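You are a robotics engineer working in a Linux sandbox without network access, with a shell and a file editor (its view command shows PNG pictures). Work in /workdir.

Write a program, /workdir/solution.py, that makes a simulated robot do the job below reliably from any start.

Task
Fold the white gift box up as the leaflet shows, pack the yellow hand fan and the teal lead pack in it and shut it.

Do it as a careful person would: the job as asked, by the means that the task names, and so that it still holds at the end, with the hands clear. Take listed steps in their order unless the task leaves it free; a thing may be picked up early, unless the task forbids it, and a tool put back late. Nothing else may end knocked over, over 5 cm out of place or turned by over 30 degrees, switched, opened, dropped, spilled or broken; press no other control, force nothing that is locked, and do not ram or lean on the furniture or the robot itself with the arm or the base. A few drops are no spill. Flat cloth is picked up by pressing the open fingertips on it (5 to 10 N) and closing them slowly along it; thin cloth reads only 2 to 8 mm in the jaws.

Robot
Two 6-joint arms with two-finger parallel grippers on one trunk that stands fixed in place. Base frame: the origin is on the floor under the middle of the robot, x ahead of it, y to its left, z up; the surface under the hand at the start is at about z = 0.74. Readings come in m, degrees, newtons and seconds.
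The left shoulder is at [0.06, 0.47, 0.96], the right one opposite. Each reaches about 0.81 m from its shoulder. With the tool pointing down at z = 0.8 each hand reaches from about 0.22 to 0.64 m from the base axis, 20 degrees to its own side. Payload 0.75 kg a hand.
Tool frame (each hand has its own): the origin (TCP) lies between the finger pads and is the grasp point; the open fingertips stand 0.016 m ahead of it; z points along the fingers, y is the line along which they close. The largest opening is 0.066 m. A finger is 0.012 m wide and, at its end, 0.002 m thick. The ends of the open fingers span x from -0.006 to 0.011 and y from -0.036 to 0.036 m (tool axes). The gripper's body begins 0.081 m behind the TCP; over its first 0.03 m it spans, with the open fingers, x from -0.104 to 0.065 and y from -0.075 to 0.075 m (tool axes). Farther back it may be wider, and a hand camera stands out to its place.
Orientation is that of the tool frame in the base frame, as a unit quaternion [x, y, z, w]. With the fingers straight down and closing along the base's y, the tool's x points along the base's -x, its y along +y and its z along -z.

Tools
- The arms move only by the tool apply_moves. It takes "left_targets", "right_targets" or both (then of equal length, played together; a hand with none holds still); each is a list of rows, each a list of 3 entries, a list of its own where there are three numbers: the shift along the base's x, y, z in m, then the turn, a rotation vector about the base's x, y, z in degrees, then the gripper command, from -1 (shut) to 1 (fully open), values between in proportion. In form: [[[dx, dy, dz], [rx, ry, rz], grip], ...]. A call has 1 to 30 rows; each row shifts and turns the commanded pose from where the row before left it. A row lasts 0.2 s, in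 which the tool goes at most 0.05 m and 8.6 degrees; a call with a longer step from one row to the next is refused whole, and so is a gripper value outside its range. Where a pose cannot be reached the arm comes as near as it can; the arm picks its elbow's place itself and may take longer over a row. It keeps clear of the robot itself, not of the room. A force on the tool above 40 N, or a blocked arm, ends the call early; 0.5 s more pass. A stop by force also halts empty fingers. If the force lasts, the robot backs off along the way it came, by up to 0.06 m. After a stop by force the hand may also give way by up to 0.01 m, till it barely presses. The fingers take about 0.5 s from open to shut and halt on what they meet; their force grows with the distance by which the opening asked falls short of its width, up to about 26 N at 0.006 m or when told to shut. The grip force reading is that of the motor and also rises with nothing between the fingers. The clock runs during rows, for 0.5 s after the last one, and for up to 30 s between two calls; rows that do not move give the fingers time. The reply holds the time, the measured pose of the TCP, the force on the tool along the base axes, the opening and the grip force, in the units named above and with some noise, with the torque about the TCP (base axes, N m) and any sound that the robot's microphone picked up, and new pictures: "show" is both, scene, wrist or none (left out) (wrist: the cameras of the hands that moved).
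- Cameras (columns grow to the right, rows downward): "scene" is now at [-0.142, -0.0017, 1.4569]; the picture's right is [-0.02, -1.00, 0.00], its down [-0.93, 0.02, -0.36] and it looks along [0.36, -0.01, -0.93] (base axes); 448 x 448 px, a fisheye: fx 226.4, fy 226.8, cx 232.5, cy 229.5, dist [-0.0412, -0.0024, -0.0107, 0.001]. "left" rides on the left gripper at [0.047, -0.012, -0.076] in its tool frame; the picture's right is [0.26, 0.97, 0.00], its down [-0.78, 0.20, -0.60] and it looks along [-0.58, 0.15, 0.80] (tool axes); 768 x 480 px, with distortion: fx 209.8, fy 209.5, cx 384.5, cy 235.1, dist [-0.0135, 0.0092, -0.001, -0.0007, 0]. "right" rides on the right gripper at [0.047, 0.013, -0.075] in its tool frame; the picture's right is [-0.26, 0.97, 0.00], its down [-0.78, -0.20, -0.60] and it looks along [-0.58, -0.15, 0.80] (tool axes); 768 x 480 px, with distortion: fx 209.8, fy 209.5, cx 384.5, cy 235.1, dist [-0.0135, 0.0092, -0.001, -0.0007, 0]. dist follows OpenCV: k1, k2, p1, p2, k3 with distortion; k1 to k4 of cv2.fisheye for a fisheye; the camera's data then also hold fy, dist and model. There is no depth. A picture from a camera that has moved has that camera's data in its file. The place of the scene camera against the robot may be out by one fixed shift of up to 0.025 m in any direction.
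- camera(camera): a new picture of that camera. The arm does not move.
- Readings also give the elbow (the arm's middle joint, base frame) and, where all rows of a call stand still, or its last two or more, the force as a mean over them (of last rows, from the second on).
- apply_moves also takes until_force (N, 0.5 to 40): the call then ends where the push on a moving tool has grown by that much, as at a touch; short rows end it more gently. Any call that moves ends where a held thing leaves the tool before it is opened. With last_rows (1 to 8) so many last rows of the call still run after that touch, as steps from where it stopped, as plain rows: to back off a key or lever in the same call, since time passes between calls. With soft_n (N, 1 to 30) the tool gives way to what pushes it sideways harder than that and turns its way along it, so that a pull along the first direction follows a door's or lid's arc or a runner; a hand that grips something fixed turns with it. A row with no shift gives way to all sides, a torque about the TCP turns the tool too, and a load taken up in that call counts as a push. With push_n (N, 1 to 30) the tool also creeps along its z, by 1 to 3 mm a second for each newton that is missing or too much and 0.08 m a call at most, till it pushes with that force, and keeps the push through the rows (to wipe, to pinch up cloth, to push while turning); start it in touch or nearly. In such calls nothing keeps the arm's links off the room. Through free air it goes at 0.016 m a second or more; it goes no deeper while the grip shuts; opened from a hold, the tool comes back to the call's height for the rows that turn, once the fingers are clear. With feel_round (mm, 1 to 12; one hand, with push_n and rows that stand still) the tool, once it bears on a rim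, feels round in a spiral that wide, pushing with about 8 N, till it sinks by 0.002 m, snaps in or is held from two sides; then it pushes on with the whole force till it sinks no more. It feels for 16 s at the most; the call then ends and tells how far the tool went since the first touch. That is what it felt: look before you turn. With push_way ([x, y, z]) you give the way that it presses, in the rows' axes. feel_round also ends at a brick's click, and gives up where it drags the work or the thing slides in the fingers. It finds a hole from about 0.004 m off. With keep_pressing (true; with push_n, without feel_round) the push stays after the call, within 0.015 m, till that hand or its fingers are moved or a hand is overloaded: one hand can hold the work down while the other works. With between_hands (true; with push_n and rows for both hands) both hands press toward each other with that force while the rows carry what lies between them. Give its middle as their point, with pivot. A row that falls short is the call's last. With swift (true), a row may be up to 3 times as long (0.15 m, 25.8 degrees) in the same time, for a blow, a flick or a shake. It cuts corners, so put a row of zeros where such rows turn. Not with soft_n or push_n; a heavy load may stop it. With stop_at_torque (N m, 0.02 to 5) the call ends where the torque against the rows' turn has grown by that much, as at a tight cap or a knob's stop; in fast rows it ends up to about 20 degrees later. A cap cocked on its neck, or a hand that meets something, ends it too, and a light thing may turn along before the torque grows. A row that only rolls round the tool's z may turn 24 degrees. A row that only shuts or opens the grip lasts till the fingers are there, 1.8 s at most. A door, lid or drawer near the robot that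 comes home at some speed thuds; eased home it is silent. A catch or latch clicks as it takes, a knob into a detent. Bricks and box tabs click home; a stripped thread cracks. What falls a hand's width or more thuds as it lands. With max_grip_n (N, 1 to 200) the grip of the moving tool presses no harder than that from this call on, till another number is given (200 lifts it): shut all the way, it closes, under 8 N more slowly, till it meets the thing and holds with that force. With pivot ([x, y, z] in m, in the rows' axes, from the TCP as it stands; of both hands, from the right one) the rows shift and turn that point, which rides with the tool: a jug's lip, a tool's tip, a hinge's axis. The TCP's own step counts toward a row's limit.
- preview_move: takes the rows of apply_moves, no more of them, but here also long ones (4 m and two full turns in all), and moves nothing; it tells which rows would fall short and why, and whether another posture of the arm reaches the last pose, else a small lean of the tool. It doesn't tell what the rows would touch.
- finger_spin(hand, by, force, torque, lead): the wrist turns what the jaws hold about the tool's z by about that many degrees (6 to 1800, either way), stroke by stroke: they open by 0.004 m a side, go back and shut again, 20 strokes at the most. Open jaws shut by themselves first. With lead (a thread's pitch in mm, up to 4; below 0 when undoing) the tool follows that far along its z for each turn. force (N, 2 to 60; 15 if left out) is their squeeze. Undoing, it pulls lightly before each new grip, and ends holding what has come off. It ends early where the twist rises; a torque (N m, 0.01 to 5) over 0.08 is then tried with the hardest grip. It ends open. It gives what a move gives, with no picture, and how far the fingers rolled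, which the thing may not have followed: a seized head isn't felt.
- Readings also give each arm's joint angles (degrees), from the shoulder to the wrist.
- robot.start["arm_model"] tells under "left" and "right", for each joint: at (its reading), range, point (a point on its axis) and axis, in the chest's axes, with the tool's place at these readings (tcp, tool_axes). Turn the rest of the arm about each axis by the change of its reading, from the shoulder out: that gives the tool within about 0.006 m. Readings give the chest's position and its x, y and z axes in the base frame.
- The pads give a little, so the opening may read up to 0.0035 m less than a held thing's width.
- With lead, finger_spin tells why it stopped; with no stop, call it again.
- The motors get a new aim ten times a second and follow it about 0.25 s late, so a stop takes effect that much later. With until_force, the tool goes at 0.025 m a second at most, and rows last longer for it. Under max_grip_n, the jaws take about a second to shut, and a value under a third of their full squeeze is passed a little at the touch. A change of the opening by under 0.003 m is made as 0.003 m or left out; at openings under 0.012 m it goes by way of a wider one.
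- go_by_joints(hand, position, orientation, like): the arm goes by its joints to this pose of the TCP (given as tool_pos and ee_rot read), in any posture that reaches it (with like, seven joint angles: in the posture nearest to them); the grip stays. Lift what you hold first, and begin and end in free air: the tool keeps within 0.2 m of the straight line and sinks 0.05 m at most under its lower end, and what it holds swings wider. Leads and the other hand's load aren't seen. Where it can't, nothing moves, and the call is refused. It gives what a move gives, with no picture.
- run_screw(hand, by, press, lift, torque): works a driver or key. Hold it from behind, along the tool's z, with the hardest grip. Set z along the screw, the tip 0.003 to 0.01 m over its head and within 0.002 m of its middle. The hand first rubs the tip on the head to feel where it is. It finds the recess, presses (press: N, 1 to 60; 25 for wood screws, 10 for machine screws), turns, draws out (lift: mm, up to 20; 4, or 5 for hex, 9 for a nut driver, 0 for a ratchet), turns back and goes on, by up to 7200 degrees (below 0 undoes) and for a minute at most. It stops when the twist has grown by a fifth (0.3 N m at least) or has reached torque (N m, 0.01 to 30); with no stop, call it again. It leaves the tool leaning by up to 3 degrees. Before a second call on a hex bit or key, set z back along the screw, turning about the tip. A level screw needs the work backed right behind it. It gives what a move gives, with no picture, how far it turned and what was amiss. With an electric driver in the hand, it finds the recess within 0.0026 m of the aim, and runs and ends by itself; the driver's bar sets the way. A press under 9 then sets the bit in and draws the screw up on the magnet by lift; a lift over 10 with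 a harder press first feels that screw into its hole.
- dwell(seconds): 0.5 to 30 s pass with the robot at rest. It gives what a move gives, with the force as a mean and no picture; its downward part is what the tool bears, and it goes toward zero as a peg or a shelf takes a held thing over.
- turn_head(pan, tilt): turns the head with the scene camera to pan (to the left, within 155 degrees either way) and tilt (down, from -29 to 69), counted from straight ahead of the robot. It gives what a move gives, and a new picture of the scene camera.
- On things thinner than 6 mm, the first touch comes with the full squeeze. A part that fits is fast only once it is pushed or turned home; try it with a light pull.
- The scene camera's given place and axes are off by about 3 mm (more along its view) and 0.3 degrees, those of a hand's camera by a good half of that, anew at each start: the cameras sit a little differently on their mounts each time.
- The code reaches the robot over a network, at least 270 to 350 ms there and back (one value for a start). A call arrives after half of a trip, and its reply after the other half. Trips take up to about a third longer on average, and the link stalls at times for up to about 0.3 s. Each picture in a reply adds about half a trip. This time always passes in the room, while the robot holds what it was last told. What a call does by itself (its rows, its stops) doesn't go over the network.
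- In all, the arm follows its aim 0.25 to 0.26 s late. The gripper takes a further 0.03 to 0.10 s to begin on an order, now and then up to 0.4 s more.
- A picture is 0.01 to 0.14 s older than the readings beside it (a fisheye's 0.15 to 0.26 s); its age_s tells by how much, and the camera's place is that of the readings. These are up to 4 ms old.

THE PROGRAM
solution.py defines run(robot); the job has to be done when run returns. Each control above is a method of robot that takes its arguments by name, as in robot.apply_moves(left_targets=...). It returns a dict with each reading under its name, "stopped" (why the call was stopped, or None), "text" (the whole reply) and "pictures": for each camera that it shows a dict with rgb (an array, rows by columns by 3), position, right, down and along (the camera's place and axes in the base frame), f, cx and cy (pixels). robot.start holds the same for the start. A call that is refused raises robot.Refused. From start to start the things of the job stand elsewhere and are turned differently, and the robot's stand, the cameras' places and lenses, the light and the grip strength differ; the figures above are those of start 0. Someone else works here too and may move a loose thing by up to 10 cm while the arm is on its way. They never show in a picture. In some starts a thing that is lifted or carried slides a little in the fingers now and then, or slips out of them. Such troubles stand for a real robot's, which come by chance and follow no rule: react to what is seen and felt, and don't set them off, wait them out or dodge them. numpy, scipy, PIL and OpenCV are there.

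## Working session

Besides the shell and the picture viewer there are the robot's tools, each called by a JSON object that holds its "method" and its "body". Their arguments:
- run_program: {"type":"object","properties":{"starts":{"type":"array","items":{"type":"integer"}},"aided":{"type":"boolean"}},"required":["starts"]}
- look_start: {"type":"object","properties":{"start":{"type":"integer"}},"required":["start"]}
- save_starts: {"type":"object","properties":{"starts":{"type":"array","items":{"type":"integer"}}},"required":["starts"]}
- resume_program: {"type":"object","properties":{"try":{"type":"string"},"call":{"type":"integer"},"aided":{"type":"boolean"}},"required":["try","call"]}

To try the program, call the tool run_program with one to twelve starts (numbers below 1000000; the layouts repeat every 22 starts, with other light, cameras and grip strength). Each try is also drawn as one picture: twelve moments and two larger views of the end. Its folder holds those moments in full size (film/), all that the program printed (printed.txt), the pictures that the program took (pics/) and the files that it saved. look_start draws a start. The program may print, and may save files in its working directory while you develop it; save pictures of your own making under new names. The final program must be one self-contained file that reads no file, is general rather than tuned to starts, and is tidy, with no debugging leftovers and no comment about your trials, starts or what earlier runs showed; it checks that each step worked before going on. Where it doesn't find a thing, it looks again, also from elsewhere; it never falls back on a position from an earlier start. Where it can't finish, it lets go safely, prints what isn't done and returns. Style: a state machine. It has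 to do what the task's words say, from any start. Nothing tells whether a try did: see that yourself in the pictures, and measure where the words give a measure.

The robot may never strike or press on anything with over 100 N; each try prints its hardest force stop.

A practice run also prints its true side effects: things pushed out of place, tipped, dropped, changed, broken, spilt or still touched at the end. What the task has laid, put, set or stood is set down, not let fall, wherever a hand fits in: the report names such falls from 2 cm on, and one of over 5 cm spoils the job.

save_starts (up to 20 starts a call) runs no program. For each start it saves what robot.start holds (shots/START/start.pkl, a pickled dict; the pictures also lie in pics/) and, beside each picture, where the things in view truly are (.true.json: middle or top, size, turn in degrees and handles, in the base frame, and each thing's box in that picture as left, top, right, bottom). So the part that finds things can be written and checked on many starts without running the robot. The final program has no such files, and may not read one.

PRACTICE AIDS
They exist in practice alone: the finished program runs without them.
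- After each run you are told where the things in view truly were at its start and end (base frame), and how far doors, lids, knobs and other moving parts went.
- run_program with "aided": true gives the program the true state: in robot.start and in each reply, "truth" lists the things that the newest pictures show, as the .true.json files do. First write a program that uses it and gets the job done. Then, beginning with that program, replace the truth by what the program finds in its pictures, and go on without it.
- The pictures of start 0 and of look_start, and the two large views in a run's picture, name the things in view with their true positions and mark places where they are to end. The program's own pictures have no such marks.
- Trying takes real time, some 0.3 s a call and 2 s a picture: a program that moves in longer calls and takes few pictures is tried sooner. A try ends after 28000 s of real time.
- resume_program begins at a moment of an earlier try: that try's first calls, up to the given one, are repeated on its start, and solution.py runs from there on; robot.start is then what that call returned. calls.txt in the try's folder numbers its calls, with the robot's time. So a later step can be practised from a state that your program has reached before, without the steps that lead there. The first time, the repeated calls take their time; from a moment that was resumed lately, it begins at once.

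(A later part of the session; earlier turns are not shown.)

```bash
cd /workdir && cat dev/p4_move.py dev/p5_hands.py
```

```text
# ---------------------------------------------------------------- moving

class Trouble(Exception):
    """A step did not go as it should."""


class Pose:
    """Middle of the fingertips, tool axes, opening of the jaws, and the force that the tips are to exert."""

    def __init__(self, tip, axes, gap=0.0, force=(0, 0, 0)):
        self.tip, self.axes, self.gap, self.force = np.array(tip, float), axes, gap, np.array(force, float)

    def but(self, by=(0, 0, 0), **changes):
        pose = Pose(**{**vars(self), **changes})
        pose.tip = pose.tip + by
        return pose

    def toward(self, goal, share):
        turn = to_matrix(to_vector(goal.axes @ self.axes.T) * share)
        return Pose(self.tip + (goal.tip - self.tip) * share, turn @ self.axes,
                    self.gap + (goal.gap - self.gap) * share, self.force + (goal.force - self.force) * share)

    def joints(self, hand, near=None):
        return inverse(hand, self.tip - self.axes @ TIP, self.axes, near)


def levers(hand, q):
    """Torque about each joint (N m) for each newton at the fingertips."""
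    elbow, wrist, R, axes = chain(hand, q)
    tip = wrist + R @ (TIP + [0, 0, WRIST])
    return np.cross(axes, tip - np.array([shoulder(hand)] * 2 + [elbow] + [wrist] * 3)) / 1000


class Arms:
    """Moves the fingertips to true poses, allowing for the soft joints and the errors of their readings."""

    STIFFNESS = np.radians([43, 265, 227, 10, 37, 10])      # N m a degree
    FRICTION = np.array([0.1, 4.6, 1.3, 0.04, 0.15, 0.04])  # N m

    def __init__(self, robot):
        self.robot, self.reply, self.sight = robot, robot.start, Sight()
        self.aim, self.goal, self.lean, self.clicks = {}, {}, {}, 0
        self.trim = {hand: np.zeros(6) for hand in HANDS}
        for hand in HANDS:
            self.take_over(hand, self.gap(hand))

    def call(self, control, **arguments):
        reply = getattr(self.robot, control)(**arguments)
        self.reply = {**self.reply, 'pictures': {}, **reply}
        self.clicks += sum(line.count('click') for line in reply['text'].splitlines() if line.startswith('heard'))
        return self.reply

    def read_pose(self, hand):
        return np.array(self.reply[hand + '_tool_pos']) * 1000, Rotation.from_quat(self.reply[hand + '_ee_rot']).as_matrix()

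    def offsets(self, hand):
        return self.sight.error[hand][:6]

    def joints(self, hand):
        q = joint_readings(self.reply, hand)
        exact = inverse(hand, *self.read_pose(hand), q)
        return (q if exact is None or np.abs(exact - q).max() > 2 else exact) + self.offsets(hand)

    def gap(self, hand):
        return self.reply[hand + '_width'] * 1000

    def pose(self, hand):
        p, R = forward(hand, self.joints(hand))
        return Pose(p + R @ TIP, R, self.gap(hand))

    def felt(self, hand):
        """The force that the fingertips exert, from how far the joints have given way."""
        q = self.joints(hand) - self.offsets(hand)
        aim = inverse(hand, *self.aim[hand], q)
        torque = (aim - self.trim[hand] - motor_aim(hand, q, self.lean[hand])) * self.STIFFNESS
        return np.linalg.lstsq(levers(hand, q) / self.FRICTION[:, None], torque / self.FRICTION, rcond=None)[0]

    def take_over(self, hand, gap):
        self.aim[hand], self.goal[hand], self.lean[hand] = self.read_pose(hand), self.pose(hand).but(gap=gap), np.zeros(6)

    def solve(self, hand, pose, near):
        """The joint angles for a pose that are next to `near`, with the wrist's spin kept off its stop."""
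        q = pose.joints(hand, near)
        if q is None:
            raise Trouble(f'the {hand} hand cannot reach {pose.tip.round()}')
        q[5] = np.clip(near[5] + wrap(q[5] - near[5]), *(self.offsets(hand)[5] + np.array([-1, 1]) * SPIN_LIMIT))
        return q

    def goal_joints(self, hand):
        return self.solve(hand, self.goal[hand], self.joints(hand))

    def jump(self, hand, pose):
        """Goes to a pose by the joints, which also puts the robot's aim and ours in step again."""
        q = self.solve(hand, pose, self.joints(hand))
        self.aim[hand] = p, R = self._aim(hand, pose, q)
        self.call('go_by_joints', hand=hand, position=(p / 1000).tolist(), orientation=Rotation.from_matrix(R).as_quat().tolist(),
                  like=np.insert(q - self.offsets(hand), 2, 0).tolist())
        self.goal[hand] = pose

    def _aim(self, hand, pose, q):
        aim = motor_aim(hand, q - self.offsets(hand), self.lean[hand]) + self.trim[hand]
        return forward(hand, aim + levers(hand, q) @ pose.force / self.STIFFNESS)

    def _row(self, hand, pose, q):
        """The row that takes the aim on to pose, and the joints there."""
        after = self.solve(hand, pose, q)
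        self.lean[hand] = np.clip(self.lean[hand] + (after - q) / 0.04, -1, 1)
        p, R = self._aim(hand, pose, after)
        shift, turn = p - self.aim[hand][0], to_vector(R @ self.aim[hand][1].T)
        if np.linalg.norm(shift) + np.linalg.norm(turn) < 1e-6:
            shift, turn = np.zeros(3), np.zeros(3)
        share = min(1, 49 / (np.linalg.norm(shift) + 1e-9), 8.5 / (np.linalg.norm(turn) + 1e-9))
        self.aim[hand] = (self.aim[hand][0] + shift * share, to_matrix(turn * share) @ self.aim[hand][1])
        return [(shift * share / 1000).tolist(), (turn * share).tolist(), float(np.clip(pose.gap / 33 - 1, -1, 1))], after

    def _steps(self, paths, step, turn):
        """The poses of each hand from row to row."""
        paths = {hand: [self.goal[hand]] + (path if isinstance(path, list) else [path]) for hand, path in paths.items()}
        steps = []
        for i in range(1, max(map(len, paths.values()))):
            legs = {hand: (path[min(i, len(path)) - 1], path[min(i, len(path) - 1)]) for hand, path in paths.items()}
            count = 1 + int(max(max(np.linalg.norm(b.tip - a.tip) / step, np.linalg.norm(b.force - a.force) / 4,
                                    np.linalg.norm(to_vector(b.axes @ a.axes.T)) / turn) for a, b in legs.values()) - 1e-6)
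            steps += [{hand: a.toward(b, k / count) for hand, (a, b) in legs.items()} for k in range(1, count + 1)]
        return steps

    def move(self, paths, step=30, turn=7, rest=0, show='none', sliding=False, **options):
        """Takes each hand in paths through its poses, by at most step mm and turn degrees in 0.2 s.

        One jolt on the way is borne with. With sliding, card may also slip out of the jaws."""
        steps, jolts = self._steps(paths, step, turn), 0
        steps += steps[-1:] * rest
        while steps:
            targets = {}
            for hand in paths:
                q, targets[hand + '_targets'] = self.goal_joints(hand), []
                for poses in steps[:30]:
                    row, q = self._row(hand, poses[hand], q)
                    targets[hand + '_targets'].append(row)
                    self.goal[hand] = poses[hand]
            self.call('apply_moves', show=show if len(steps) <= 30 else 'none', **targets, **options)
            why = self.reply['stopped'] or ('a pose is out of reach' if 'out of reach' in self.reply['text'] else '')
            if not why:
                steps = steps[30:]
                continue
            self.recover(paths)
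            jolts += 'force' in why
            row = re.search(r'row (\d+)', why)
            if not row or not (sliding if 'left the tool' in why else 'force' in why and jolts < 2):
                raise Trouble(why)
            steps = steps[min(int(row.group(1)), len(steps) - 1):]

    def recover(self, moved):
        """After a stop, which makes both arms go slack: those that moved stay put, the other takes up its goal again."""
        goals = {hand: self.pose(hand).but(gap=self.goal[hand].gap) if hand in moved else self.goal[hand] for hand in HANDS}
        for hand in sorted(HANDS, key=lambda hand: hand in moved):
            self.jump(hand, goals[hand])

    def shortfall(self, hand):
        return self.goal_joints(hand) - self.joints(hand)

    def settle(self, *hands):
        """In free air: nudges the joints that friction has caught off their goal, and learns what they still fall short by."""
        caught = [hand for hand in hands if np.linalg.norm(self.goal[hand].tip - self.pose(hand).tip) > 3]
        for hand in caught:
            short = self.shortfall(hand)
            self.lean[hand] = np.where(np.abs(short) > 0.12, np.sign(short), self.lean[hand])
        if caught:
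            self.move({hand: self.goal[hand] for hand in caught}, rest=2)
        for hand in hands:
            self.trim[hand] = self.trim[hand] + 0.7 * np.clip(self.shortfall(hand), -0.5, 0.5)

    def view(self, camera):
        if camera not in self.reply['pictures']:
            self.call('camera', camera=camera)
        view = View(camera, self.reply)
        view.locate(self.sight.error[camera])
        return view


# ---------------------------------------------------------------- working on the box
# Places and directions are given in the box's frame for the left hand, and mirrored for the right.

X, Y = np.array([1.0, 0.0, 0.0]), np.array([0.0, 1.0, 0.0])
OPEN = 66.0


def lean(inward=0, ahead=0):
    """The way the fingers point: down, but turned toward the other hand and toward the lid."""
    return rot_x(-inward) @ rot_y(-ahead) @ -UP


def arc(hinge, out, angle, radius):
    """The point at that radius on a panel that lay along `out` and has been folded up by angle."""
    return hinge + (out * cos(angle) + UP * sin(angle)) * radius


def stretched(hand, pose):
    q = pose.joints(hand)
    return q is None or q[2] < 34 or q[1] > 66


def within_reach(hand, pose, least=0, about=None):
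    """The pose with the hand leaning back toward the shoulder as far as the arm needs, if need be about one axis only."""
    axis = unit(np.cross(UP, shoulder(hand) - pose.tip))
    axis = axis if about is None else about * np.sign(about @ axis)
    poses = [pose.but(axes=to_matrix(axis * angle) @ pose.axes) for angle in range(least, 36)]
    return next((near for near in poses if not stretched(hand, near)), poses[-1])


class Hands(Arms):
    """Poses and small moves at the box."""

    def __init__(self, robot):
        super().__init__(robot)
        self.box, self.places = None, {}
        self.headroom = 120.0

    def mirror(self, hand):
        return self.box.axes * [1, SIDE[hand], 1]

    def local(self, hand, point):
        return self.box.local(point) * [1, SIDE[hand], 1]

    def at(self, hand, point, along=-UP, closing=Y, gap=0, finger=0, force=(0, 0, 0), frame=None):
        """A pose with the point between the fingertips, or at the one on the side `finger` (1 or -1) of closing."""
        R, origin = frame or (self.box.axes, self.box.point(0, 0, 0))
        M = R * [1, SIDE[hand], 1]
        axes = tool_axes(M @ along, M @ closing * SIDE[hand])
        return Pose(origin + M @ point - axes[:, 1] * SIDE[hand] * finger * gap / 2, axes, gap, self.mirror(hand) @ force)

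    def overhead(self, hand, pose):
        """The pose raised over everything on the table, and drawn in as far as the arm needs."""
        pose = pose.but(tip=[*pose.tip[:2], max(pose.tip[2], TABLE + self.headroom)], force=(0, 0, 0))
        nearer = (pose.but(unit(shoulder(hand) - pose.tip) * [mm, mm, 0]) for mm in range(0, 300, 8))
        return next((near for near in nearer if not stretched(hand, near)), pose)

    def travel(self, goals):
        """Takes each hand up, across by its joints, and down to its goal."""
        paths = {}
        for hand, goal in goals.items():
            ends = [self.overhead(hand, pose) for pose in (self.goal[hand], goal)]
            a, b = (pose.joints(hand) for pose in ends)
            paths[hand] = [ends[0]]
            for share in np.linspace(0, 1, 5)[1:]:
                p, R = forward(hand, a + (b - a) * share)
                paths[hand].append(self.overhead(hand, Pose(p + R @ TIP, R, goal.gap)))
            paths[hand].append(goal)
        self.move(paths, step=45, turn=8.3)
        self.settle(*goals)

    def aside(self, hand):
        """A pose out of the other hand's way, with the box in the camera's view."""
        x, y, _ = self.box.place
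        frame = (np.eye(3), np.array([x, y if y * SIDE[hand] > 0 else 0, TABLE]))
        return self.at(hand, [10, 200, self.headroom + 20], lean(10), Y - 0.15 * X, OPEN, frame=frame)

    def hold(self, hand, pose, brace=(0, 0, 0)):
        """Presses the box on the table with the shut fingertips; brace is a side force against the other hand's."""
        self.travel({hand: pose.but(8 * UP)})
        self.move({hand: [pose, pose.but(force=-13 * UP), pose.but(force=self.mirror(hand) @ brace - 13 * UP)]}, step=4)

    def let_go(self, hand):
        """Lifts a hand that holds the box down and takes it aside."""
        pose = self.pose(hand).but(gap=self.goal[hand].gap)
        self.move({hand: [pose, pose.but(15 * UP), self.overhead(hand, pose)]})
        self.travel({hand: self.aside(hand)})

    def scoop(self, hand, hinge, out, length, tilt=8, depth=24):
        """Lifts a flat panel by its edge with the pad of one open finger, and pinches it upright.

        Gives a maker of poses for that finger on the panel's arc. A try that slips leaves the edge a
        little raised, which gives the next one a better purchase."""
        def finger(angle, radius, push=0, down=0, gap=OPEN, tilt=tilt):
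            force = -arc(0, out, angle, push) - down * UP
            pose = self.at(hand, arc(centre, out, angle, radius), -arc(0, out, 90 - tilt, 1), out, gap, 1, force)
            return within_reach(hand, pose, about=pose.axes[:, 1])

        for _ in range(4):
            centre = np.array([*hinge, 0.0])
            self.travel({hand: finger(0, length + 3.5).but(8 * UP)})
            self.move({hand: [finger(0, length + 3.5), finger(0, length + 3.5, down=2.5), finger(0, length, 4, 2)]}, step=4, rest=2)
            pose = self.pose(hand)
            touch = self.local(hand, pose.tip + pose.axes[:, 1] * SIDE[hand] * OPEN / 2) - centre
            self.note('edge', touch)
            centre = centre + touch @ UP * UP + np.clip(touch @ out - length, -2, 2) * out
            self.move({hand: [finger(0, length, 3.5, 1)] + [finger(angle, length, 3) for angle in (0, 3, 15, 27, 39, 51, 63)]})
            self.move({hand: [finger(72, length - 4), finger(80, length - 24), finger(83, length - depth, gap=26)]}, step=10, rest=1)
            self.move({hand: finger(87, length - depth, gap=0, tilt=3)}, step=10, rest=3)
            if self.gap(hand) > 0.4:
                return finger
            self.note('MISSED')
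        raise Trouble(f'the {hand} hand could not lift a panel off the table')

    def look(self, cameras, doubt=None, place=(20, 20, 8)):
        """Fits the box's place, and the folds named in doubt, to new pictures."""
        views = [self.view(camera) for camera in cameras]
        return self.sight.fit(views, self.box, (25, 15, 8, 4, 3), place, doubt)

    def note(self, *what):
        pass
```

```bash
cd /workdir && cat dev/p6_job.py
```

```text
# ---------------------------------------------------------------- the job

SIDE_HINGE = np.array([0, HALF_L, CARD / 2])
PRESS = CARD + 1.5      # height of fingertips that rest on the flat card
TWIST = {'back': 157, 'front': 133}
MIDDLE = np.array([290.0, 0, 0])
WORK_X = 390.0      # the box stands this far ahead, so that the front wall clears the robot's trunk


class Job(Hands):

    def survey(self):
        for hand in HANDS:
            self.jump(hand, Pose([330, SIDE[hand] * 330, 960], rot_z(-SIDE[hand] * 45) @ tool_axes(-UP, Y), OPEN))
        self.call('turn_head', pan=0, tilt=62)
        views = [self.view(camera) for camera in ('scene',) + HANDS]
        overviews = list(views)
        views = views[:1]
        self.box = find_blank(views[0])
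        middle = np.clip(self.box.place[1], -60, 60)
        for x, y, z, inward, ahead, spin in ((330, 200, 900, 0, 0, 80), (420, 130, 880, 35, 20, 40),
                                             (380, 130, 860, 10, -10, 0), (310, 130, 850, 30, 0, 50)):
            self.move({hand: Pose([x, middle + s * y, z], rot_x(-s * inward) @ rot_y(-ahead) @ rot_z(-s * spin) @ tool_axes(-UP, Y), OPEN)
                       for hand, s in SIDE.items()}, rest=1, show='wrist')
            views += [self.view(hand) for hand in HANDS]
        for hand in HANDS:
            own = [view for view in views if view.name == hand]
            self.sight.fingertips[hand] = (own[0], fingertip_pixels(own))
        self.sight.fit(views, self.box, (40, 30, 20, 12, 6, 3, 3), learn=True)
        for hand in HANDS:
            self.goal[hand] = self.pose(hand).but(gap=OPEN)
        for view in overviews:
            view.locate(self.sight.error[view.name])
        for thing in THINGS:
            found = (find_thing(thing, view) for view in overviews)
            self.places[thing] = next((place for place in found if place is not None), None)

    def crease_wing(self, hand):
        """Scoops a wing off the table and irons it onto the lid, so that it stands up by itself."""
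        finger = self.scoop(hand, (190, 110), Y, 65.5)
        self.move({hand: [finger(88, 42, gap=30)] + [finger(angle, 42, gap=36) for angle in (100, 120, 140, 158)] + [finger(172, 42, down=3, gap=36)]}, step=12, rest=1)
        self.move({hand: [finger(*at, gap=50) for at in ((150, 46), (125, 62), (105, 85), (85, 105))]}, step=20, rest=2)
        self.box.folds[hand + ' wing'] = 92

    def wing_grip(self, hand, back=0, lid=0, wing=88, gap=0, out=0, force=(0, 0, 0), place=None):
        """The pose that holds a wing, with the back wall at one angle and the lid at another to the table."""
        box = Box(self.box.place if place is None else place, {**self.box.folds, 'back': back, 'lid': lid - back, hand + ' wing': wing})
        along = -X * sin(6) - Y * cos(6)
        self.shape = box
        return self.at(hand, [181, 135, 0] - along * out, along, -UP, gap, 0, force, box.frames()[hand + ' wing'])

    def pinch_wing(self, hand, back=0, lid=0):
        self.travel({hand: self.wing_grip(hand, back, lid, 88, 50, 55)})
        self.move({hand: [self.wing_grip(hand, back, lid, 88, 50), self.wing_grip(hand, back, lid)]}, step=15, rest=3)
        if self.gap(hand) < 0.4:
            raise Trouble(f'the {hand} wing is not in the jaws')

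    def release_wing(self, hand, back=0, lid=0):
        self.move({hand: [self.wing_grip(hand, back, lid, 88, 40), self.wing_grip(hand, back, lid, 88, 40, 45)]}, step=15)

    def carry(self, hand, place, back=0, lid=0):
        places = [self.box.place + (np.array(place) - self.box.place) * share for share in np.linspace(0, 1, 5)]
        self.move({hand: [self.wing_grip(hand, back, lid, place=p) for p in places]}, step=10, turn=3, rest=1)
        self.box.place = places[-1]

    def hold_blank(self, hand):
        """Holds the flat blank down by its back wall, as near to the middle as the arm reaches."""
        poses = [within_reach(hand, self.at(hand, [x, y, PRESS]), 26) for x, y in ((70, 30), (70, 65), (70, 100), (20, 100))]
        self.hold(hand, next((pose for pose in poses if not stretched(hand, pose)), poses[-1]))

    def wings(self):
        hand = min(HANDS, key=lambda hand: np.linalg.norm(self.wing_grip(hand).tip - shoulder(hand)))
        other = self.far = OTHER[hand]
        self.travel({hand: self.aside(hand)})
        self.hold_blank(other)
        self.crease_wing(hand)
        self.pinch_wing(hand)
        self.let_go(other)
        self.carry(hand, MIDDLE)
        self.release_wing(hand)
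        self.look([other])
        self.hold_blank(hand)
        self.crease_wing(other)

    def back_wall(self):
        hand, other = self.far, OTHER[self.far]

        def grip(back, lid, wing, bend=0, press=0):
            force = (UP * cos(back) - X * sin(back)) * bend - arc(0, X, back, press)
            return self.wing_grip(hand, back, lid, wing, force=force)

        def presser(back, lid):
            return self.at(other, arc(arc(np.array([HALF_W, 70, CARD + 2]), X, back, HEIGHT), X, lid, 12), lean(14))

        self.pinch_wing(hand)
        self.hold(other, self.at(other, [-6, 25, PRESS], lean(14)))
        for p in [grip(20, 20, 70, 1), grip(45, 42, 45, 1), grip(65, 45, 35, 1.5), grip(45, 5, 35), grip(45, -5, 40),
                  grip(70, 0, 50, 2, 2), grip(92, 5, 60, 2.5, 2), grip(106, 10, 70, 2.5, 2)]:
            self.move({hand: p}, step=8, turn=4, rest=1)
        self.move({other: [self.pose(other).but(gap=0), presser(150, 26).but(95 * UP)]})
        self.move({hand: [grip(130, 18, 80, 2, 1), grip(150, 26, 88, 2.5)]}, step=8, turn=4)
        self.move({other: presser(150, 26).but(4 * UP)}, rest=1)
        for down in (6, 12, 18):
            self.move({hand: grip(164, 31, 88, 1), other: presser(164, 31).but(force=-down * UP)}, step=6, rest=2)
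        self.move({hand: grip(155, 28, 88, 2), other: presser(150, 26).but(20 * UP)})
        self.travel({other: self.aside(other)})
        self.move({hand: [grip(145, 22, 88, 1.8), grip(120, 12, 88, 1), grip(88, 3, 88)]}, step=10, rest=1)
        self.carry(hand, [WORK_X + 8, 0, 0], 82, 3)
        self.move({hand: grip(86, 3, 88)}, step=10, rest=1)
        self.release_wing(hand, 86, 3)
        self.headroom = 175
        self.travel({hand: self.aside(hand) for hand in HANDS})
        self.box.folds.update({'back': 85, 'lid': -80, 'left back ear': -22, 'right back ear': -22})
        self.look(HANDS, {'back': 8, 'lid': 8, 'left wing': 8, 'right wing': 8, 'left back ear': 10, 'right back ear': 10})

    def front_wall(self):
        hand, other = 'right', 'left'
        self.hold(other, self.at(other, [40, 36, PRESS], lean(10, 2), -X), -2 * X)
        self.scoop(hand, (-53.5, 55), -X, 75, tilt=5)

        def pusher(angle, y=76, radius=56, down=0):
            self.shape = Box(self.box.place, {**self.box.folds, 'front': min(angle, 165)})
            point = arc(np.array([-53.5, y, 0]), -X, angle, radius) - arc(0, -X, angle + 90, 2)
            return self.at(hand, point, lean(8, 12), -X, 30, 1, -down * UP)

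        self.move({hand: [pusher(86, 55), pusher(86)] + [pusher(angle) for angle in (100, 120, 140, 155)] + [pusher(166, down=7)]}, step=10, rest=1)
        for down in (12, 18):
            self.move({hand: pusher(166, down=down)}, rest=2)
        self.move({hand: [pusher(145), pusher(120), pusher(95), pusher(85, radius=95)]}, step=12)
        self.box.folds.update({'front': 84, 'left front ear': -25, 'right front ear': -25})
        self.travel({hand: self.aside(hand)})
        self.let_go(other)
        self.look(HANDS, {'front': 8, 'back': 8, 'lid': 8, **{f'{h} {w} ear': 10 for h in HANDS for w in ('front', 'back')}})

    def ear_grip(self, hand, wall, ear, slant=88, gap=0, out=0, force=(0, 0, 0)):
        """The pose that holds an ear from above, with the ear and its wall at these angles."""
        s = 1 if wall == 'back' else -1
        self.shape = Box(self.box.place, {**self.box.folds, wall: slant, f'{hand} {wall} ear': ear})
        along = -s * X * cos(12) - Y * sin(12)
        point = np.array([s * (HALF_W + 49), 149, 0]) + s * X * out
        return self.at(hand, point, along, -UP * s, gap, 0, force, self.shape.frames()[f'{hand} {wall} ear'])

    def ears(self, wall):
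        """Pinches both ears of a wall from above and twists them in."""
        slant, rest = self.box.folds[wall], 0.59 * (TWIST[wall] - 12)

        def grip(hand, *angles, **more):
            return self.ear_grip(hand, wall, *angles, **more)

        start = {hand: self.box.folds[f'{hand} {wall} ear'] for hand in HANDS}
        self.travel({hand: grip(hand, start[hand], slant, 36, 45) for hand in HANDS})
        self.move({hand: [grip(hand, start[hand], slant, 36), grip(hand, start[hand], slant)] for hand in HANDS}, step=12, rest=3)
        if min(map(self.gap, HANDS)) < 0.4:
            raise Trouble(f'an ear of the {wall} wall is not in the jaws')
        self.move({hand: [grip(hand, ear) for ear in np.linspace(start[hand], 80, 8)[1:]] for hand in HANDS}, rest=1)
        for hand in HANDS:
            self.move({hand: [grip(hand, ear) for ear in np.linspace(80, TWIST[wall], 5)[1:]]}, rest=1)
            self.move({hand: [grip(hand, ear) for ear in np.linspace(TWIST[wall], rest, 4)[1:]]})
        self.move({hand: [grip(hand, rest, gap=22), grip(hand, rest, gap=22, out=45)] for hand in HANDS}, step=15, rest=1)
        self.travel({hand: self.aside(hand) for hand in HANDS})
        self.box.folds.update({f'{hand} {wall} ear': rest for hand in HANDS})
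        self.look(HANDS, {'front': 8, 'back': 8, 'lid': 8, **{f'{h} {w} ear': 10 for h in HANDS for w in ('front', 'back')}})

    def squeeze_front_ears(self):
        """Straddles the front wall and its ears with both hands, and squeezes the ears flat against it."""
        def jaws(x, y, gap, z=48):
            return {hand: self.at(hand, [x, y, z], lean(8), -X, gap, 1) for hand in HANDS}

        def both(*steps):
            return {hand: [step[hand] for step in steps] for hand in HANDS}

        self.travel(jaws(-64, 158, 38))
        self.move(both(jaws(-64, 125, 38), jaws(-58, 98, 32), jaws(-55, 90, 11)), step=8, rest=3)
        self.move(both(jaws(-55, 98, 30), jaws(-55, 125, 32), jaws(-58, 150, 38)), step=8, rest=1)
        self.travel({hand: self.aside(hand) for hand in HANDS})
        self.box.folds.update({hand + ' front ear': 88 for hand in HANDS})
        self.look(HANDS, {'front': 8, 'back': 8, 'lid': 8, **{f'{h} {w} ear': 10 for h in HANDS for w in ('front', 'back')}})

    def side_pose(self, hand, outer, top, inner, radius, gap=0, tool=None, finger=0, off=0, ahead=4, force=(0, 0, 0)):
        """A pose at the inner side wall, with the outer wall, the top strip and the inner wall at these angles to the table."""
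        self.shape = Box(self.box.place, {**self.box.folds, hand + ' outer': outer, hand + ' top': top - outer, hand + ' inner': inner - top})
        point = arc(arc(arc(SIDE_HINGE, Y, outer, 75.1), Y, top, 4.7), Y, inner, radius) - arc(0, Y, inner + 90, off)
        tool = inner if tool is None else tool
        return self.at(hand, point, X * sin(ahead) - arc(0, Y, tool, 1), -arc(0, Y, tool + 90, 1), gap, finger, force)

    def crease_side(self, hand):
        """Creases the top of a side wall.

        The inner crease is the weaker one, so the jaws clamp it flat while the other is folded."""
        at = partial(self.side_pose, hand)
        self.scoop(hand, (0, 198), Y, 73.5, tilt=5, depth=64)
        self.move({hand: [at(*angles, 9) for angles in ((20, 28, 88), (45, 50, 89), (70, 72, 90), (89, 89, 90))]}, step=10, rest=1)
        self.move({hand: [at(89, 89, 90, radius, 14, finger=-1, off=1) for radius in (9, -6)]}, step=6, rest=1)
        self.move({hand: at(88, 90, 90, -6)}, rest=3)
        self.move({hand: [at(outer, tool, tool, -6) for outer, tool in ((65, 92), (40, 96), (20, 100), (7, 104))]}, step=8, rest=1)
        self.move({hand: [at(outer, tool, tool, -6) for outer, tool in ((25, 104), (42, 107), (58, 114), (42, 106))] + [at(42, 106, 106, -6, 20)]}, step=8, rest=1)
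        self.move({hand: at(38, 104, 100, 95, 36)}, step=15, rest=1)

    def square_back(self, hand):
        """Holds the back wall upright, and the box down, by an ear."""
        slant, ear = self.box.folds['back'], self.box.folds[hand + ' back ear']
        self.travel({hand: self.ear_grip(hand, 'back', ear, slant, 36, 45)})
        self.move({hand: [self.ear_grip(hand, 'back', ear, slant, 36), self.ear_grip(hand, 'back', ear, slant)]}, step=12, rest=3)
        self.move({hand: self.ear_grip(hand, 'back', 86, 88.5, force=-2 * UP)}, step=4, turn=3, rest=1)
        self.move({hand: self.pose(hand).but(gap=0, force=self.mirror(hand) @ (-1.5 * Y - 13 * UP))}, rest=1)

    def roll_side(self, hand, square):
        """Raises the outer wall with one finger, and with the other rolls the inner wall over the ears into the box."""
        def lifting(outer, radius=64, tool=35):
            self.shape = Box(self.box.place, {**self.box.folds, hand + ' outer': max(outer, 30), hand + ' top': 51, hand + ' inner': 14})
            point = arc(SIDE_HINGE, Y, outer, radius) - arc(0, Y, outer + 90, 1)
            return self.at(hand, point, -arc(0, Y, tool, 1), -arc(0, Y, tool + 90, 1), OPEN, 1)

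        def rolling(inner, tool, radius, ahead):
            tip = self.local(hand, self.side_pose(hand, 90, 170, inner, radius, off=0.75).tip)
            return self.side_pose(hand, 90, 170, inner, radius, (119 - tip[1]) / sin(tool), tool, -1, 0.75, ahead, -0.5 * Y)

        self.move({hand: [self.side_pose(hand, 30, 81, 95, 105, 40, 60, 0, 25, 0), lifting(22, 140), lifting(12, 115)]}, step=20)
        self.move({hand: [lifting(17, 72), lifting(42, 66)]}, step=8, rest=1)
        if square:
            self.let_go(OTHER[hand])
            self.look([OTHER[hand]], {'front': 8, 'back': 8, 'lid': 8, OTHER[hand] + ' back ear': 8, OTHER[hand] + ' front ear': 8})
            self.square_back(OTHER[hand])
        self.move({hand: [lifting(65), lifting(80), lifting(90, tool=40)]}, step=8, rest=1)
        for step in ((165, 42, 24, 0), (185, 50, 27, 4), (210, 64, 32, 9), (235, 80, 36, 15), (252, 88, 38, 15), (261, 90, 38, 15)):
            self.move({hand: rolling(*step)}, step=6, turn=4, rest=1, sliding=True)

    def seat_side(self, hand):
        """Squeezes the double wall and wipes down along it, which sets its tabs in the floor's slots.

        Unless they click home with that, the fingertips press on the wall's top."""
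        def straddle(z, gap, down=0):
            return self.at(hand, [0, 116, z], lean(0, 15), Y, gap, 0, -down * UP)

        def on_top(z, down=0):
            return self.at(hand, [0, 113.5, z], lean(-10, 15), X, force=-down * UP)

        clicks = self.clicks
        for grip in (14, 18):
            self.move({hand: straddle(42, 14)}, sliding=True)
            self.move({hand: straddle(42, 0)}, rest=6, sliding=True, max_grip_n=grip)
            self.move({hand: [straddle(42, 0, 12), straddle(28, 0, 12)]}, step=3, rest=1, sliding=True)
            self.move({hand: self.pose(hand).but(gap=15)}, rest=2, sliding=True, max_grip_n=200)
            if self.clicks > clicks:
                return self.move({hand: straddle(110, 20)}, step=15)
        self.move({hand: [straddle(100, 18), on_top(100), on_top(86)]}, step=20)
        self.settle(hand)
        for down in (8, 15, 22):
            self.move({hand: [on_top(78), on_top(78, down)] if down == 8 else on_top(78, down)}, step=4, rest=1)
            if self.clicks > clicks:
                return self.move({hand: [on_top(78), on_top(110)]}, step=15)
        raise Trouble(f'the {hand} side wall did not click')

    def side(self, hand, first):
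        other = OTHER[hand]
        self.hold(other, self.at(other, [0, 45, PRESS], lean(10), -X), -1.5 * Y)
        self.crease_side(hand)
        self.roll_side(hand, first)
        self.seat_side(hand)
        self.box.folds.update({f'{hand} {panel}': 90 for panel in ('outer', 'top', 'inner', 'front ear', 'back ear')}, front=90, back=90)
        if first:
            self.move({other: [self.ear_grip(other, 'back', 86, 90, gap, out) for gap, out in ((0, 0), (22, 0), (22, 45))]}, step=15)
        else:
            self.move({other: [self.pose(other).but(gap=0), self.pose(other).but(15 * UP, gap=0)]})
        self.travel({hand: self.aside(hand) for hand in HANDS})
        self.look(HANDS, {'lid': 8, 'left wing': 8, 'right wing': 8})
```

```bash
cd /workdir && cat dev/p7_pack.py dev/p8_lid.py dev/dbg.py dev/state.py mk
```

```text
# ---------------------------------------------------------------- packing

TRUNK_X, TRUNK_Z = 180.0, 830.0     # the edge of the robot's trunk, which overhangs the table
GRIPPER_CORNERS = np.array([(x, s * y, -z) for s in (1, -1) for x, y, z in (
    (-104, 22, 104), (65, 22, 88), (-33, 75, 94), (28, 75, 94), (-32, 56, 66), (32, 56, 66))])


def strain(hand, pose):
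    """How ill a pose suits the arm: a wrist near its stop or straight, a stretched elbow, or a gripper near the trunk."""
    q = pose.joints(hand)
    if q is None:
        return 1000
    corners = pose.tip + GRIPPER_CORNERS @ pose.axes.T
    room = np.hypot(np.maximum(corners[:, 0] - TRUNK_X, 0), np.maximum(corners[:, 2] - TRUNK_Z, 0)).min()
    return abs(q[5]) / 10 + 5 * np.maximum([2 * (abs(q[5]) - 160), 45 - q[2], 18 - q[4], 2 * (26 - room)], 0).sum()


class Grip:
    """A way to hold a thing: which way round the hand is (flip, 1 or -1), and how it leans (a turn in the thing's frame)."""

    def __init__(self, thing, flip, leaning):
        self.leaning = leaning
        self.axes = to_matrix(leaning) @ tool_axes(lean(0, -thing.tilt), Y * flip)
        self.tip = thing.grip + 25 * abs(self.axes[2, 1]) * UP

    def pose(self, place, gap=0, rise=0):
        R = rot_z(place[2])
        return Pose([place[0], place[1], TABLE + rise] + R @ self.tip, R @ self.axes, gap)


class Packing(Job):

    def seek(self, thing):
        """Where a thing lies, as the scene camera sees it, or else the hands' cameras from several places."""
        for lookout in (None, (380, 400), (470, 220), (330, 520), (380, 140)):
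            if lookout:
                self.travel({hand: Pose([lookout[0], s * lookout[1], TABLE + 200], rot_z(-s * 45) @ tool_axes(-UP, Y), OPEN)
                             for hand, s in SIDE.items()})
            for camera in ('scene',) + HANDS:
                place = find_thing(thing, self.view(camera))
                if place is not None:
                    return place
        raise Trouble(f'the {thing.name} is nowhere to be seen')

    def best_way(self, hand, thing, place, goals):
        """Of the ways to hold a thing and the goals to set it down at, those that suit the arm best."""
        ways = [(Grip(thing, flip, rot_z(-place[2] - turn) @ Y * away), place + [0, 0, turn], goal)
                for turn in thing.yaws for flip in (1, -1) for away in (0, 12, 22) for goal in goals]
        return min(ways, key=lambda way: 3 * np.linalg.norm(way[0].leaning) + sum(strain(hand, way[0].pose(at, OPEN)) for at in way[1:]))

    def take(self, thing, goals):
        """Picks a thing up so that it can be set down at one of the goals. Gives the hand, its grip and that goal."""
        place = self.places[thing]
        for _ in range(6):
            hand = 'left' if place[1] > 0 else 'right'
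            grip, place, goal = self.best_way(hand, thing, place, goals)
            above = grip.pose(place, OPEN, 62)
            if np.linalg.norm(above.tip - self.goal[hand].tip) > 45 or np.linalg.norm(to_vector(above.axes @ self.goal[hand].axes.T)) > 25:
                self.travel({hand: above})
            seen = find_thing(thing, self.view(hand), place)
            if seen is None:
                self.travel({hand: self.aside(hand)})
                place = self.seek(thing)
                continue
            turn = wrap((seen[2] - place[2]) * len(thing.yaws)) / len(thing.yaws)
            moved, place = np.linalg.norm(seen[:2] - place[:2]), np.array([*seen[:2], place[2] + turn])
            self.places[thing] = place
            self.note('seen', thing.name, place, moved, turn)
            if moved > 30 or abs(turn) > 15:
                continue
            self.move({hand: grip.pose(place, OPEN, 45)})
            self.settle(hand)
            self.move({hand: [grip.pose(place, thing.width + 26), grip.pose(place)]}, step=12, rest=4)
            self.note('width', self.gap(hand))
            if self.holds(hand, thing):
                return hand, grip, goal
            self.move({hand: [grip.pose(place, OPEN, rise) for rise in (0, 0, 62)]}, step=15)
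        raise Trouble(f'the {thing.name} could not be picked up')

    def holds(self, hand, thing):
        return abs(self.gap(hand) - thing.width) < 7

    def bear(self, hand, thing, path, **options):
        """Moves a held thing, and makes sure that it is still in the jaws."""
        self.move({hand: path}, **options)
        if not self.holds(hand, thing):
            raise Trouble(f'the {thing.name} has slipped out of the jaws')

    def in_the_way(self, thing):
        """Whether a thing lies where the hands will work, or where the blank passes on its way to the middle."""
        points = np.vstack(thing.solids(self.places[thing]))
        boxes = [Box(self.box.place + (MIDDLE - self.box.place) * share) for share in np.linspace(0, 1, 6)]
        swept = any((np.abs(box.local(points)[:, :2]) < [80, 295]).all(1).any() for box in boxes)
        return swept or np.abs(points[:, 1]).min() < thing.clear or self.places[thing][0] < TRUNK_X + 130

    def clear_table(self):
        for thing in THINGS:
            if self.places[thing] is None:
                self.places[thing] = self.seek(thing)
            if self.in_the_way(thing):
                self.park(thing)

    def park(self, thing):
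        """Carries a thing, low over the table, out of the way."""
        s = np.sign(self.places[thing][1])
        hand, grip, goal = self.take(thing, [np.array([420, s * (thing.clear + 55), yaw]) for yaw in (0, 180)])
        place, width = self.places[thing], self.gap(hand)
        turn = wrap(goal[2] - place[2])
        turned = SIDE[hand] * (grip.pose(goal).joints(hand) - grip.pose(place).joints(hand)) @ [-1, 0, 0, 0, 0, 1]
        way = np.array([*(goal - place)[:2], turn + 360 * round((turned - turn) / 360)])
        self.bear(hand, thing, grip.pose(place, 0, 16), step=8)
        self.bear(hand, thing, [grip.pose(place + way * share, 0, 16) for share in np.linspace(0, 1, 7)[1:]], step=25)
        self.settle(hand)
        self.bear(hand, thing, grip.pose(goal, 0, 1), step=5, rest=1)
        self.move({hand: grip.pose(goal, width + 10, 1)}, rest=2)
        self.move({hand: [grip.pose(goal, OPEN, 1), grip.pose(goal, OPEN, 70)]}, step=20)
        self.places[thing] = goal

    def pack(self, thing):
        hand, grip, goal = self.take(thing, [np.array([*self.box.point(*thing.bed[:2], 0)[:2], self.box.place[2] + thing.bed[2]])])
        width = self.gap(hand)

        def at(gap, rise):
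            return grip.pose(goal, gap, rise + CARD)

        self.bear(hand, thing, self.goal[hand].but(15 * UP), step=6)
        self.travel({hand: at(0, 95)})
        self.bear(hand, thing, [at(0, 40), at(0, 10)], step=12, rest=1)
        self.bear(hand, thing, at(0, 1), step=3, rest=1)
        self.move({hand: at(width + 8, 1)}, rest=2)
        if thing is LEAD_PACK:
            way = self.box.axes @ X
            self.move({hand: [at(width + 8, 24), at(0, 24).but(-22 * way)]}, step=10, rest=2)
            self.move({hand: [at(0, 2).but(-22 * way), at(0, 2).but(12 * way), at(0, 2)]}, step=6)
        pose = self.goal[hand]
        self.move({hand: pose.but(-pose.axes[:, 2] * 20 + 80 * UP)}, step=15, rest=1)
        self.travel({hand: self.aside(hand)})


# ---------------------------------------------------------------- shutting

LID_HINGE, LID = np.array([HALF_W, 0, HEIGHT + CARD / 2]), 104.5
STAND = np.array([382.0, 0, 0])


class Shutting(Packing):

    def lid_shape(self, lid, flap, place=None):
        """The box with its lid at this angle to the table, and the flap folded so far."""
        self.shape = Box(self.box.place if place is None else place, {**self.box.folds, 'lid': lid - self.box.folds['back'], 'flap': flap})
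        return self.shape.frames()

    def flap_grip(self, hand, lid, flap, gap=0, out=0):
        return self.at(hand, [233 + 38, 95 + out, 0], -Y, UP, gap, frame=self.lid_shape(lid, flap)['flap'])

    def roof_pose(self, hand, point, tool, gap, finger, force):
        """Jaws over the edge between lid and flap, with the front (1) or the rear (-1) fingertip at the point."""
        return self.at(hand, point + 2.3 * UP, arc(0, X, tool, 1) * cos(22) - Y * sin(22), arc(0, X, tool - 90, 1), gap, finger, force)

    def on_flap(self, hand, lid, flap, reach, push=0):
        """The open jaws astride lid and flap, with the front fingertip on the flap."""
        self.lid_shape(lid, flap)
        inward = arc(0, X, lid + flap + 90, 1)
        tip = arc(arc(LID_HINGE - 30 * Y, X, lid, LID), X, lid + flap, reach) - inward * CARD / 2
        return self.roof_pose(hand, tip, 270, OPEN, 1, inward * push)

    def on_lid(self, hand, lid, tool, reach, push=0):
        self.lid_shape(lid, 90 + (180 - lid) * 0.6)
        inward = arc(0, X, lid + 90, 1)
        return self.roof_pose(hand, arc(LID_HINGE - 30 * Y, X, lid, reach) - inward * CARD / 2, tool, OPEN, -1, inward * push)

    def roof_angles(self, hand):
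        """The lid's angle to the table and the flap's fold, if both fingertips touch."""
        def touching(hinge, tip):
            x, _, z = tip - hinge
            return atan2(z, x) % 360 + atan2(2.7, np.hypot(x, z))

        pose = self.pose(hand)
        front, rear = sorted((self.box.local(pose.tip + s * pose.axes[:, 1] * pose.gap / 2) for s in (1, -1)), key=lambda tip: tip[0])
        lid = touching(LID_HINGE, rear)
        return lid, touching(arc(LID_HINGE, X, lid, LID), front) - lid

    def wing_jaws(self, hand, lid, y, gap, under=0, place=None):
        """The jaws astride the lid and a wing from the side, with one finger that far under the lid."""
        frame = self.lid_shape(lid, 0, place)['lid']
        self.shape.folds.update({h + ' wing': max(80, 90 + atan2(110 - y, gap - under)) for h in HANDS})
        return self.at(hand, [188, y, -CARD / 2 - under], -Y, UP, gap, -1, frame=frame)

    def wing_clamp(self, hand, lid, place=None):
        return self.wing_jaws(hand, lid, 84, 5, place=place).but(gap=0)

    def fold_wings(self):
        """Squeezes both wings onto the lid, sets the box square by them, and raises the lid."""
        lid = self.box.folds['lid'] + self.box.folds['back']
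        self.travel({hand: self.wing_jaws(hand, lid, 160, 58, 14) for hand in HANDS})
        self.move({hand: [self.wing_jaws(hand, lid, 104, 58, 14), self.wing_jaws(hand, lid + 10, 84, 44), self.wing_clamp(hand, 22)]
                   for hand in HANDS}, step=10, rest=3)
        if not all(2 < self.gap(hand) < 12 for hand in HANDS):
            raise Trouble('the wings are not in the jaws')
        places = [self.box.place + (STAND - self.box.place) * share for share in np.linspace(0, 1, 4)]
        self.move({hand: [self.wing_clamp(hand, 22, place) for place in places] for hand in HANDS}, step=6, turn=2, rest=1)
        self.box.place = places[-1]
        self.move({hand: [self.wing_clamp(hand, angle) for angle in (33, 44, 55)] for hand in HANDS}, step=8, rest=1)
        self.box.folds['lid'] = -36

    def unclamp_wing(self, hand):
        self.move({hand: [self.wing_jaws(hand, 55, *at) for at in ((84, 44, 3), (112, 50, 6), (160, 50, 6))]}, step=8, sliding=True)
        self.box.folds[hand + ' wing'] = 90

    def swing_lid(self, hand='left'):
        """Takes the lid over by the flap, and swings it over the box while folding the flap."""
        other, grip = OTHER[hand], partial(self.flap_grip, hand)
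        self.unclamp_wing(hand)
        self.box.folds[other + ' wing'] = 160
        self.look(['scene', hand], {'lid': 5}, (6, 6, 3))
        self.move({hand: grip(55, 0, 60, 60)}, rest=1)
        self.settle(hand)
        self.move({hand: [grip(55, 0, 60), grip(55, 0)]}, step=12, rest=3)
        if self.gap(hand) < 0.4:
            raise Trouble('the flap is not in the jaws')
        self.unclamp_wing(other)
        rim = self.at(other, [-45, 108, HEIGHT + 7.5], lean(67), -X)
        self.move({other: [self.at(other, [-30, 140, 170], lean(30), -X), rim.but(10 * UP)]}, rest=1)
        self.settle(other)
        self.move({other: [rim, rim.but(force=-11 * UP)]}, step=4, rest=1)
        for angles in ((75, 20), (95, 50), (108, 75), (116, 98), (108, 75), (102, 58)):
            self.move({hand: grip(*angles)}, step=10, rest=1)
        self.move({hand: [grip(100, 54, 50), grip(100, 54, 50, 45)]}, step=15, rest=1)
        self.box.folds.update(lid=10, flap=47)

    def tuck_flap(self, hand='left'):
        """Squeezes flap and lid together till the flap clears the front wall, lowers them, and presses the lid shut."""
        other, on_flap, on_lid = OTHER[hand], partial(self.on_flap, hand), partial(self.on_lid, hand)
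        self.look(('scene',) + HANDS, {'lid': 5, 'flap': 5}, (5, 5, 2))
        first = on_flap(self.box.folds['lid'] + 90, self.box.folds['flap'], 58)
        self.move({hand: [self.goal[hand].but(60 * UP), first.but(30 * UP), first.but(15 * UP)]}, rest=1)
        self.settle(hand)
        for step in ((101, 50, 58), (110, 58, 58, 0.6), (117, 70, 57, 1.1), (119, 85, 56, 1.7), (120, 100, 54, 2.1)):
            self.move({hand: on_flap(*step)}, step=6, rest=1, sliding=True)
        self.move({hand: self.goal[hand].but(gap=45)}, rest=6, sliding=True, max_grip_n=6)
        roof, hinge = self.pose(hand).but(gap=45, force=self.box.axes @ [0.3, 0, -1.2]), self.box.point(*LID_HINGE)
        lid, flap = self.roof_angles(hand)
        self.note('roof', lid, flap)
        for angle in np.linspace(lid, 147, 4)[1:]:
            turn = to_matrix(self.box.axes @ Y * (lid - angle))
            self.move({hand: Pose(hinge + turn @ (roof.tip - hinge), turn @ roof.axes, roof.gap, turn @ roof.force)}, step=6, rest=1, sliding=True)
            self.note('roof', *self.roof_angles(hand))
        self.move({hand: [on_lid(153, 288, 62, 1.5), on_lid(158, 280, 75, 1.5)]}, step=6, rest=1, sliding=True, max_grip_n=200)
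        rim = self.goal[other].but(force=(0, 0, 0))
        self.move({other: [rim, rim.but(self.mirror(other) @ [0, 40, 30])]}, step=15)
        for step in ((165, 275, 80, 1.5), (175, 272, 80, 2), (180, 270, 80, 4), (180, 270, 80, 10)):
            self.move({hand: on_lid(*step)}, step=6, rest=1, sliding=True)
        self.call('dwell', seconds=5)
        self.move({hand: self.goal[hand].but(60 * UP, force=(0, 0, 0))}, step=10, rest=2)
        self.box.folds.update(lid=90, flap=90)
        self.travel({hand: self.aside(hand) for hand in HANDS})


import pickle,time,traceback,sys
np.set_printoptions(precision=1,suppress=True,linewidth=200)
def short(n): return n if ' ' not in n else ''.join(w[0] for w in n.split())
TN={'back wall':'back','front wall':'front','lid':'lid','tuck flap':'flap'}
for _h in HANDS:
    for a,b in(('front ear','front ear'),('back ear','back ear'),('lid wing','wing'),('outer wall','outer'),('wall top','top'),('inner wall','inner')): TN[_h+' '+a]=_h+' '+b
def caller():
    f=sys._getframe(2); n=[]
    while f and len(n)<2:
        if f.f_code.co_name[0]!='_' and f.f_code.co_name not in('move','call','sure','view','_row','note','<dictcomp>','<listcomp>','body','run','<module>','_run_code','_run_module_code','_run_module','run_path'): n.append(f.f_code.co_name[:10])
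        f=f.f_back
    return '<'.join(n)
OUT=[]
def log(*a): OUT.append(' '.join(map(str,a)))
class Dbg(Shutting):
    SKIP=('robot','reply','log','sight','goal','box','t0','n0','quiet','mute','shape','tt','last','tag','side_grip')
    def __init__(s,robot):
        s.n0=0; s.log=[]; s.tag=''; s.quiet=False; s.mute=False; s.tf={}; s.tb=None; s.last={}; s.tt={}; s.gauge=np.zeros(3)
        Job.__init__(s,robot); s.t0=time.time(); s.truth(robot.start)
    def truth(s,r):
        for t in r.get('truth') or []:
            n=t['name'].replace('white gift box','').strip(); s.tt[n]=t
            if 'now' in t: s.tf[TN.get(n,n)]=t['now']
            if n=='': s.tb=(round(t['centre'][0]*1000),round(t['centre'][1]*1000),t['yaw']+90,t.get('tilt'))
    def changes(s):
        now={short(k):round(v) for k,v in s.tf.items()}; now['box']=s.tb
        for n,t in s.tt.items():
            if 'fan' in n or 'pack' in n: now[n.split()[-1]]=tuple(round(c*1000) for c in t['centre'])+(round(t['yaw']),round(t.get('tilt') or 0))
        d={k:v for k,v in now.items() if (v!=s.last.get(k) if k in('box','fan','pack') else abs(v-s.last.get(k,0))>1)}; s.last.update(d)
        return ' '.join('%s=%s'%kv for kv in sorted(d.items())).replace(', ',',')
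    def note(s,*a): log('  .',*a)
    def call(s,control,**a):
        r=Job.call(s,control,**a); s.truth(r); s.tag=caller()
        s.log.append(dict(tag=s.tag,control=control,r=r,goal={h:vars(g) for h,g in s.goal.items()},error=dict(s.sight.error),tf=dict(s.tf),tb=s.tb,tt=dict(s.tt),n=s.n0+len(s.log)+1,gauge=s.gauge,state=pickle.dumps(s.state())))
        snd=[l for l in r['text'].split('\n') if 'sound' in l or 'click' in l or 'hear' in l or 'reach' in l]
        if snd or r['stopped']: log('  !!',s.n0+len(s.log),r['stopped'],snd)
        return r
    def move(s,paths,**k):
        ok=Job.move(s,paths,**k); c=s.changes() if s.tb else ''; t=''
        for h in paths:
            if s.box is None: break
            p=s.pose(h); e=(p.tip-s.goal[h].tip)@s.mirror(h)
            if not s.quiet and('travel' not in s.tag or np.abs(e).max()>6): t+=' %s e%s'%(h[0],e.round().astype(int))+(' w%.1f'%p.gap if s.goal[h].gap<10 and p.gap>.3 else '')
        if t or(c and not s.mute): log('#%d'%(s.n0+len(s.log)),s.tag+t,'|',c)
        return ok
    def survey(s):
        q=s.quiet; s.quiet=True; r=Job.survey(s); s.quiet=q
        if s.tb: s.gauge=s.box.place-s.tb[:3]
        log('box',s.box.place,'gauge',s.gauge); return r
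    def look(s,cameras,doubt=None,*a,**k):
        n=Job.look(s,cameras,doubt,*a,**k)
        if s.log: s.log[-1]['state']=pickle.dumps(s.state())
        log('  look',s.n0+len(s.log),'t%.0f'%s.reply['time_s'],s.box.place.round(),'err',s.box.place-s.gauge-s.tb[:3] if s.tb else '',sum(n.values()),' '.join('%s=%.0f/%.0f(%d)'%(short(f),s.box.folds[f],s.tf.get(f,np.nan),n[f]) for f in doubt or {})); return n
    def state(s):
        d={k:v for k,v in vars(s).items() if k not in s.SKIP}
        d.update(goal={h:vars(g) for h,g in s.goal.items()},error=s.sight.error,box=s.box and vars(s.box),places={t.name:p for t,p in s.places.items()}); return d
    def restore(s,blob,n):
        import base64
        d=pickle.loads(base64.b64decode(blob)); s.n0=n
        s.goal={h:Pose(**g) for h,g in d.pop('goal').items()}; s.sight.error=d.pop('error'); s.box=Box(**d.pop('box')); vars(s).update(d); s.places={t:d.get('places',{}).get(t.name) for t in THINGS}; s.changes()
    def stage(s,name,*a):
        log('==',name,*a,s.n0+len(s.log),'t%.0f'%s.reply['time_s']); s.at_stage=name
        getattr(s,name)(*a)
        if s.log: s.log[-1]['state']=pickle.dumps(s.state())
    def done(s):
        if s.log: s.log[-1]['state']=pickle.dumps(s.state())
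        pickle.dump(s.log,open('log.pkl','wb')); open('dbg.txt','w').write('\n'.join(OUT)+'\n'); print('n%d'%(s.n0+len(s.log)),'real %.0f'%(time.time()-s.t0),s.tb,' '.join('%s=%.0f'%(short(n),v) for n,v in sorted(s.tf.items()) if abs(v)>1))
def run(robot):
    m=Dbg(robot)
    if 'STATE' in globals(): m.restore(*STATE)
    try: body(m)
    except Exception: print(traceback.format_exc().strip().split('\n')[-1][:200],[f.name+':%d'%f.lineno for f in traceback.extract_tb(sys.exc_info()[2])][1:])
    finally: m.done()
import sys,pickle,glob,base64
L=pickle.load(open(sorted(glob.glob(f'/workdir/runs/{sys.argv[1]}*'))[-1]+'/log.pkl','rb'))
l=[l for l in L if l['n']==int(sys.argv[2])][0]
open('/workdir/dev/st.py','w').write('STATE=(%r,%d)\n'%(base64.b64encode(l['state']),l['n'])); print(l['tag'],l['r']['time_s'])
#!/bin/bash
cd /workdir/dev; cat "$@" > ../solution.py; python3 -m py_compile ../solution.py
```

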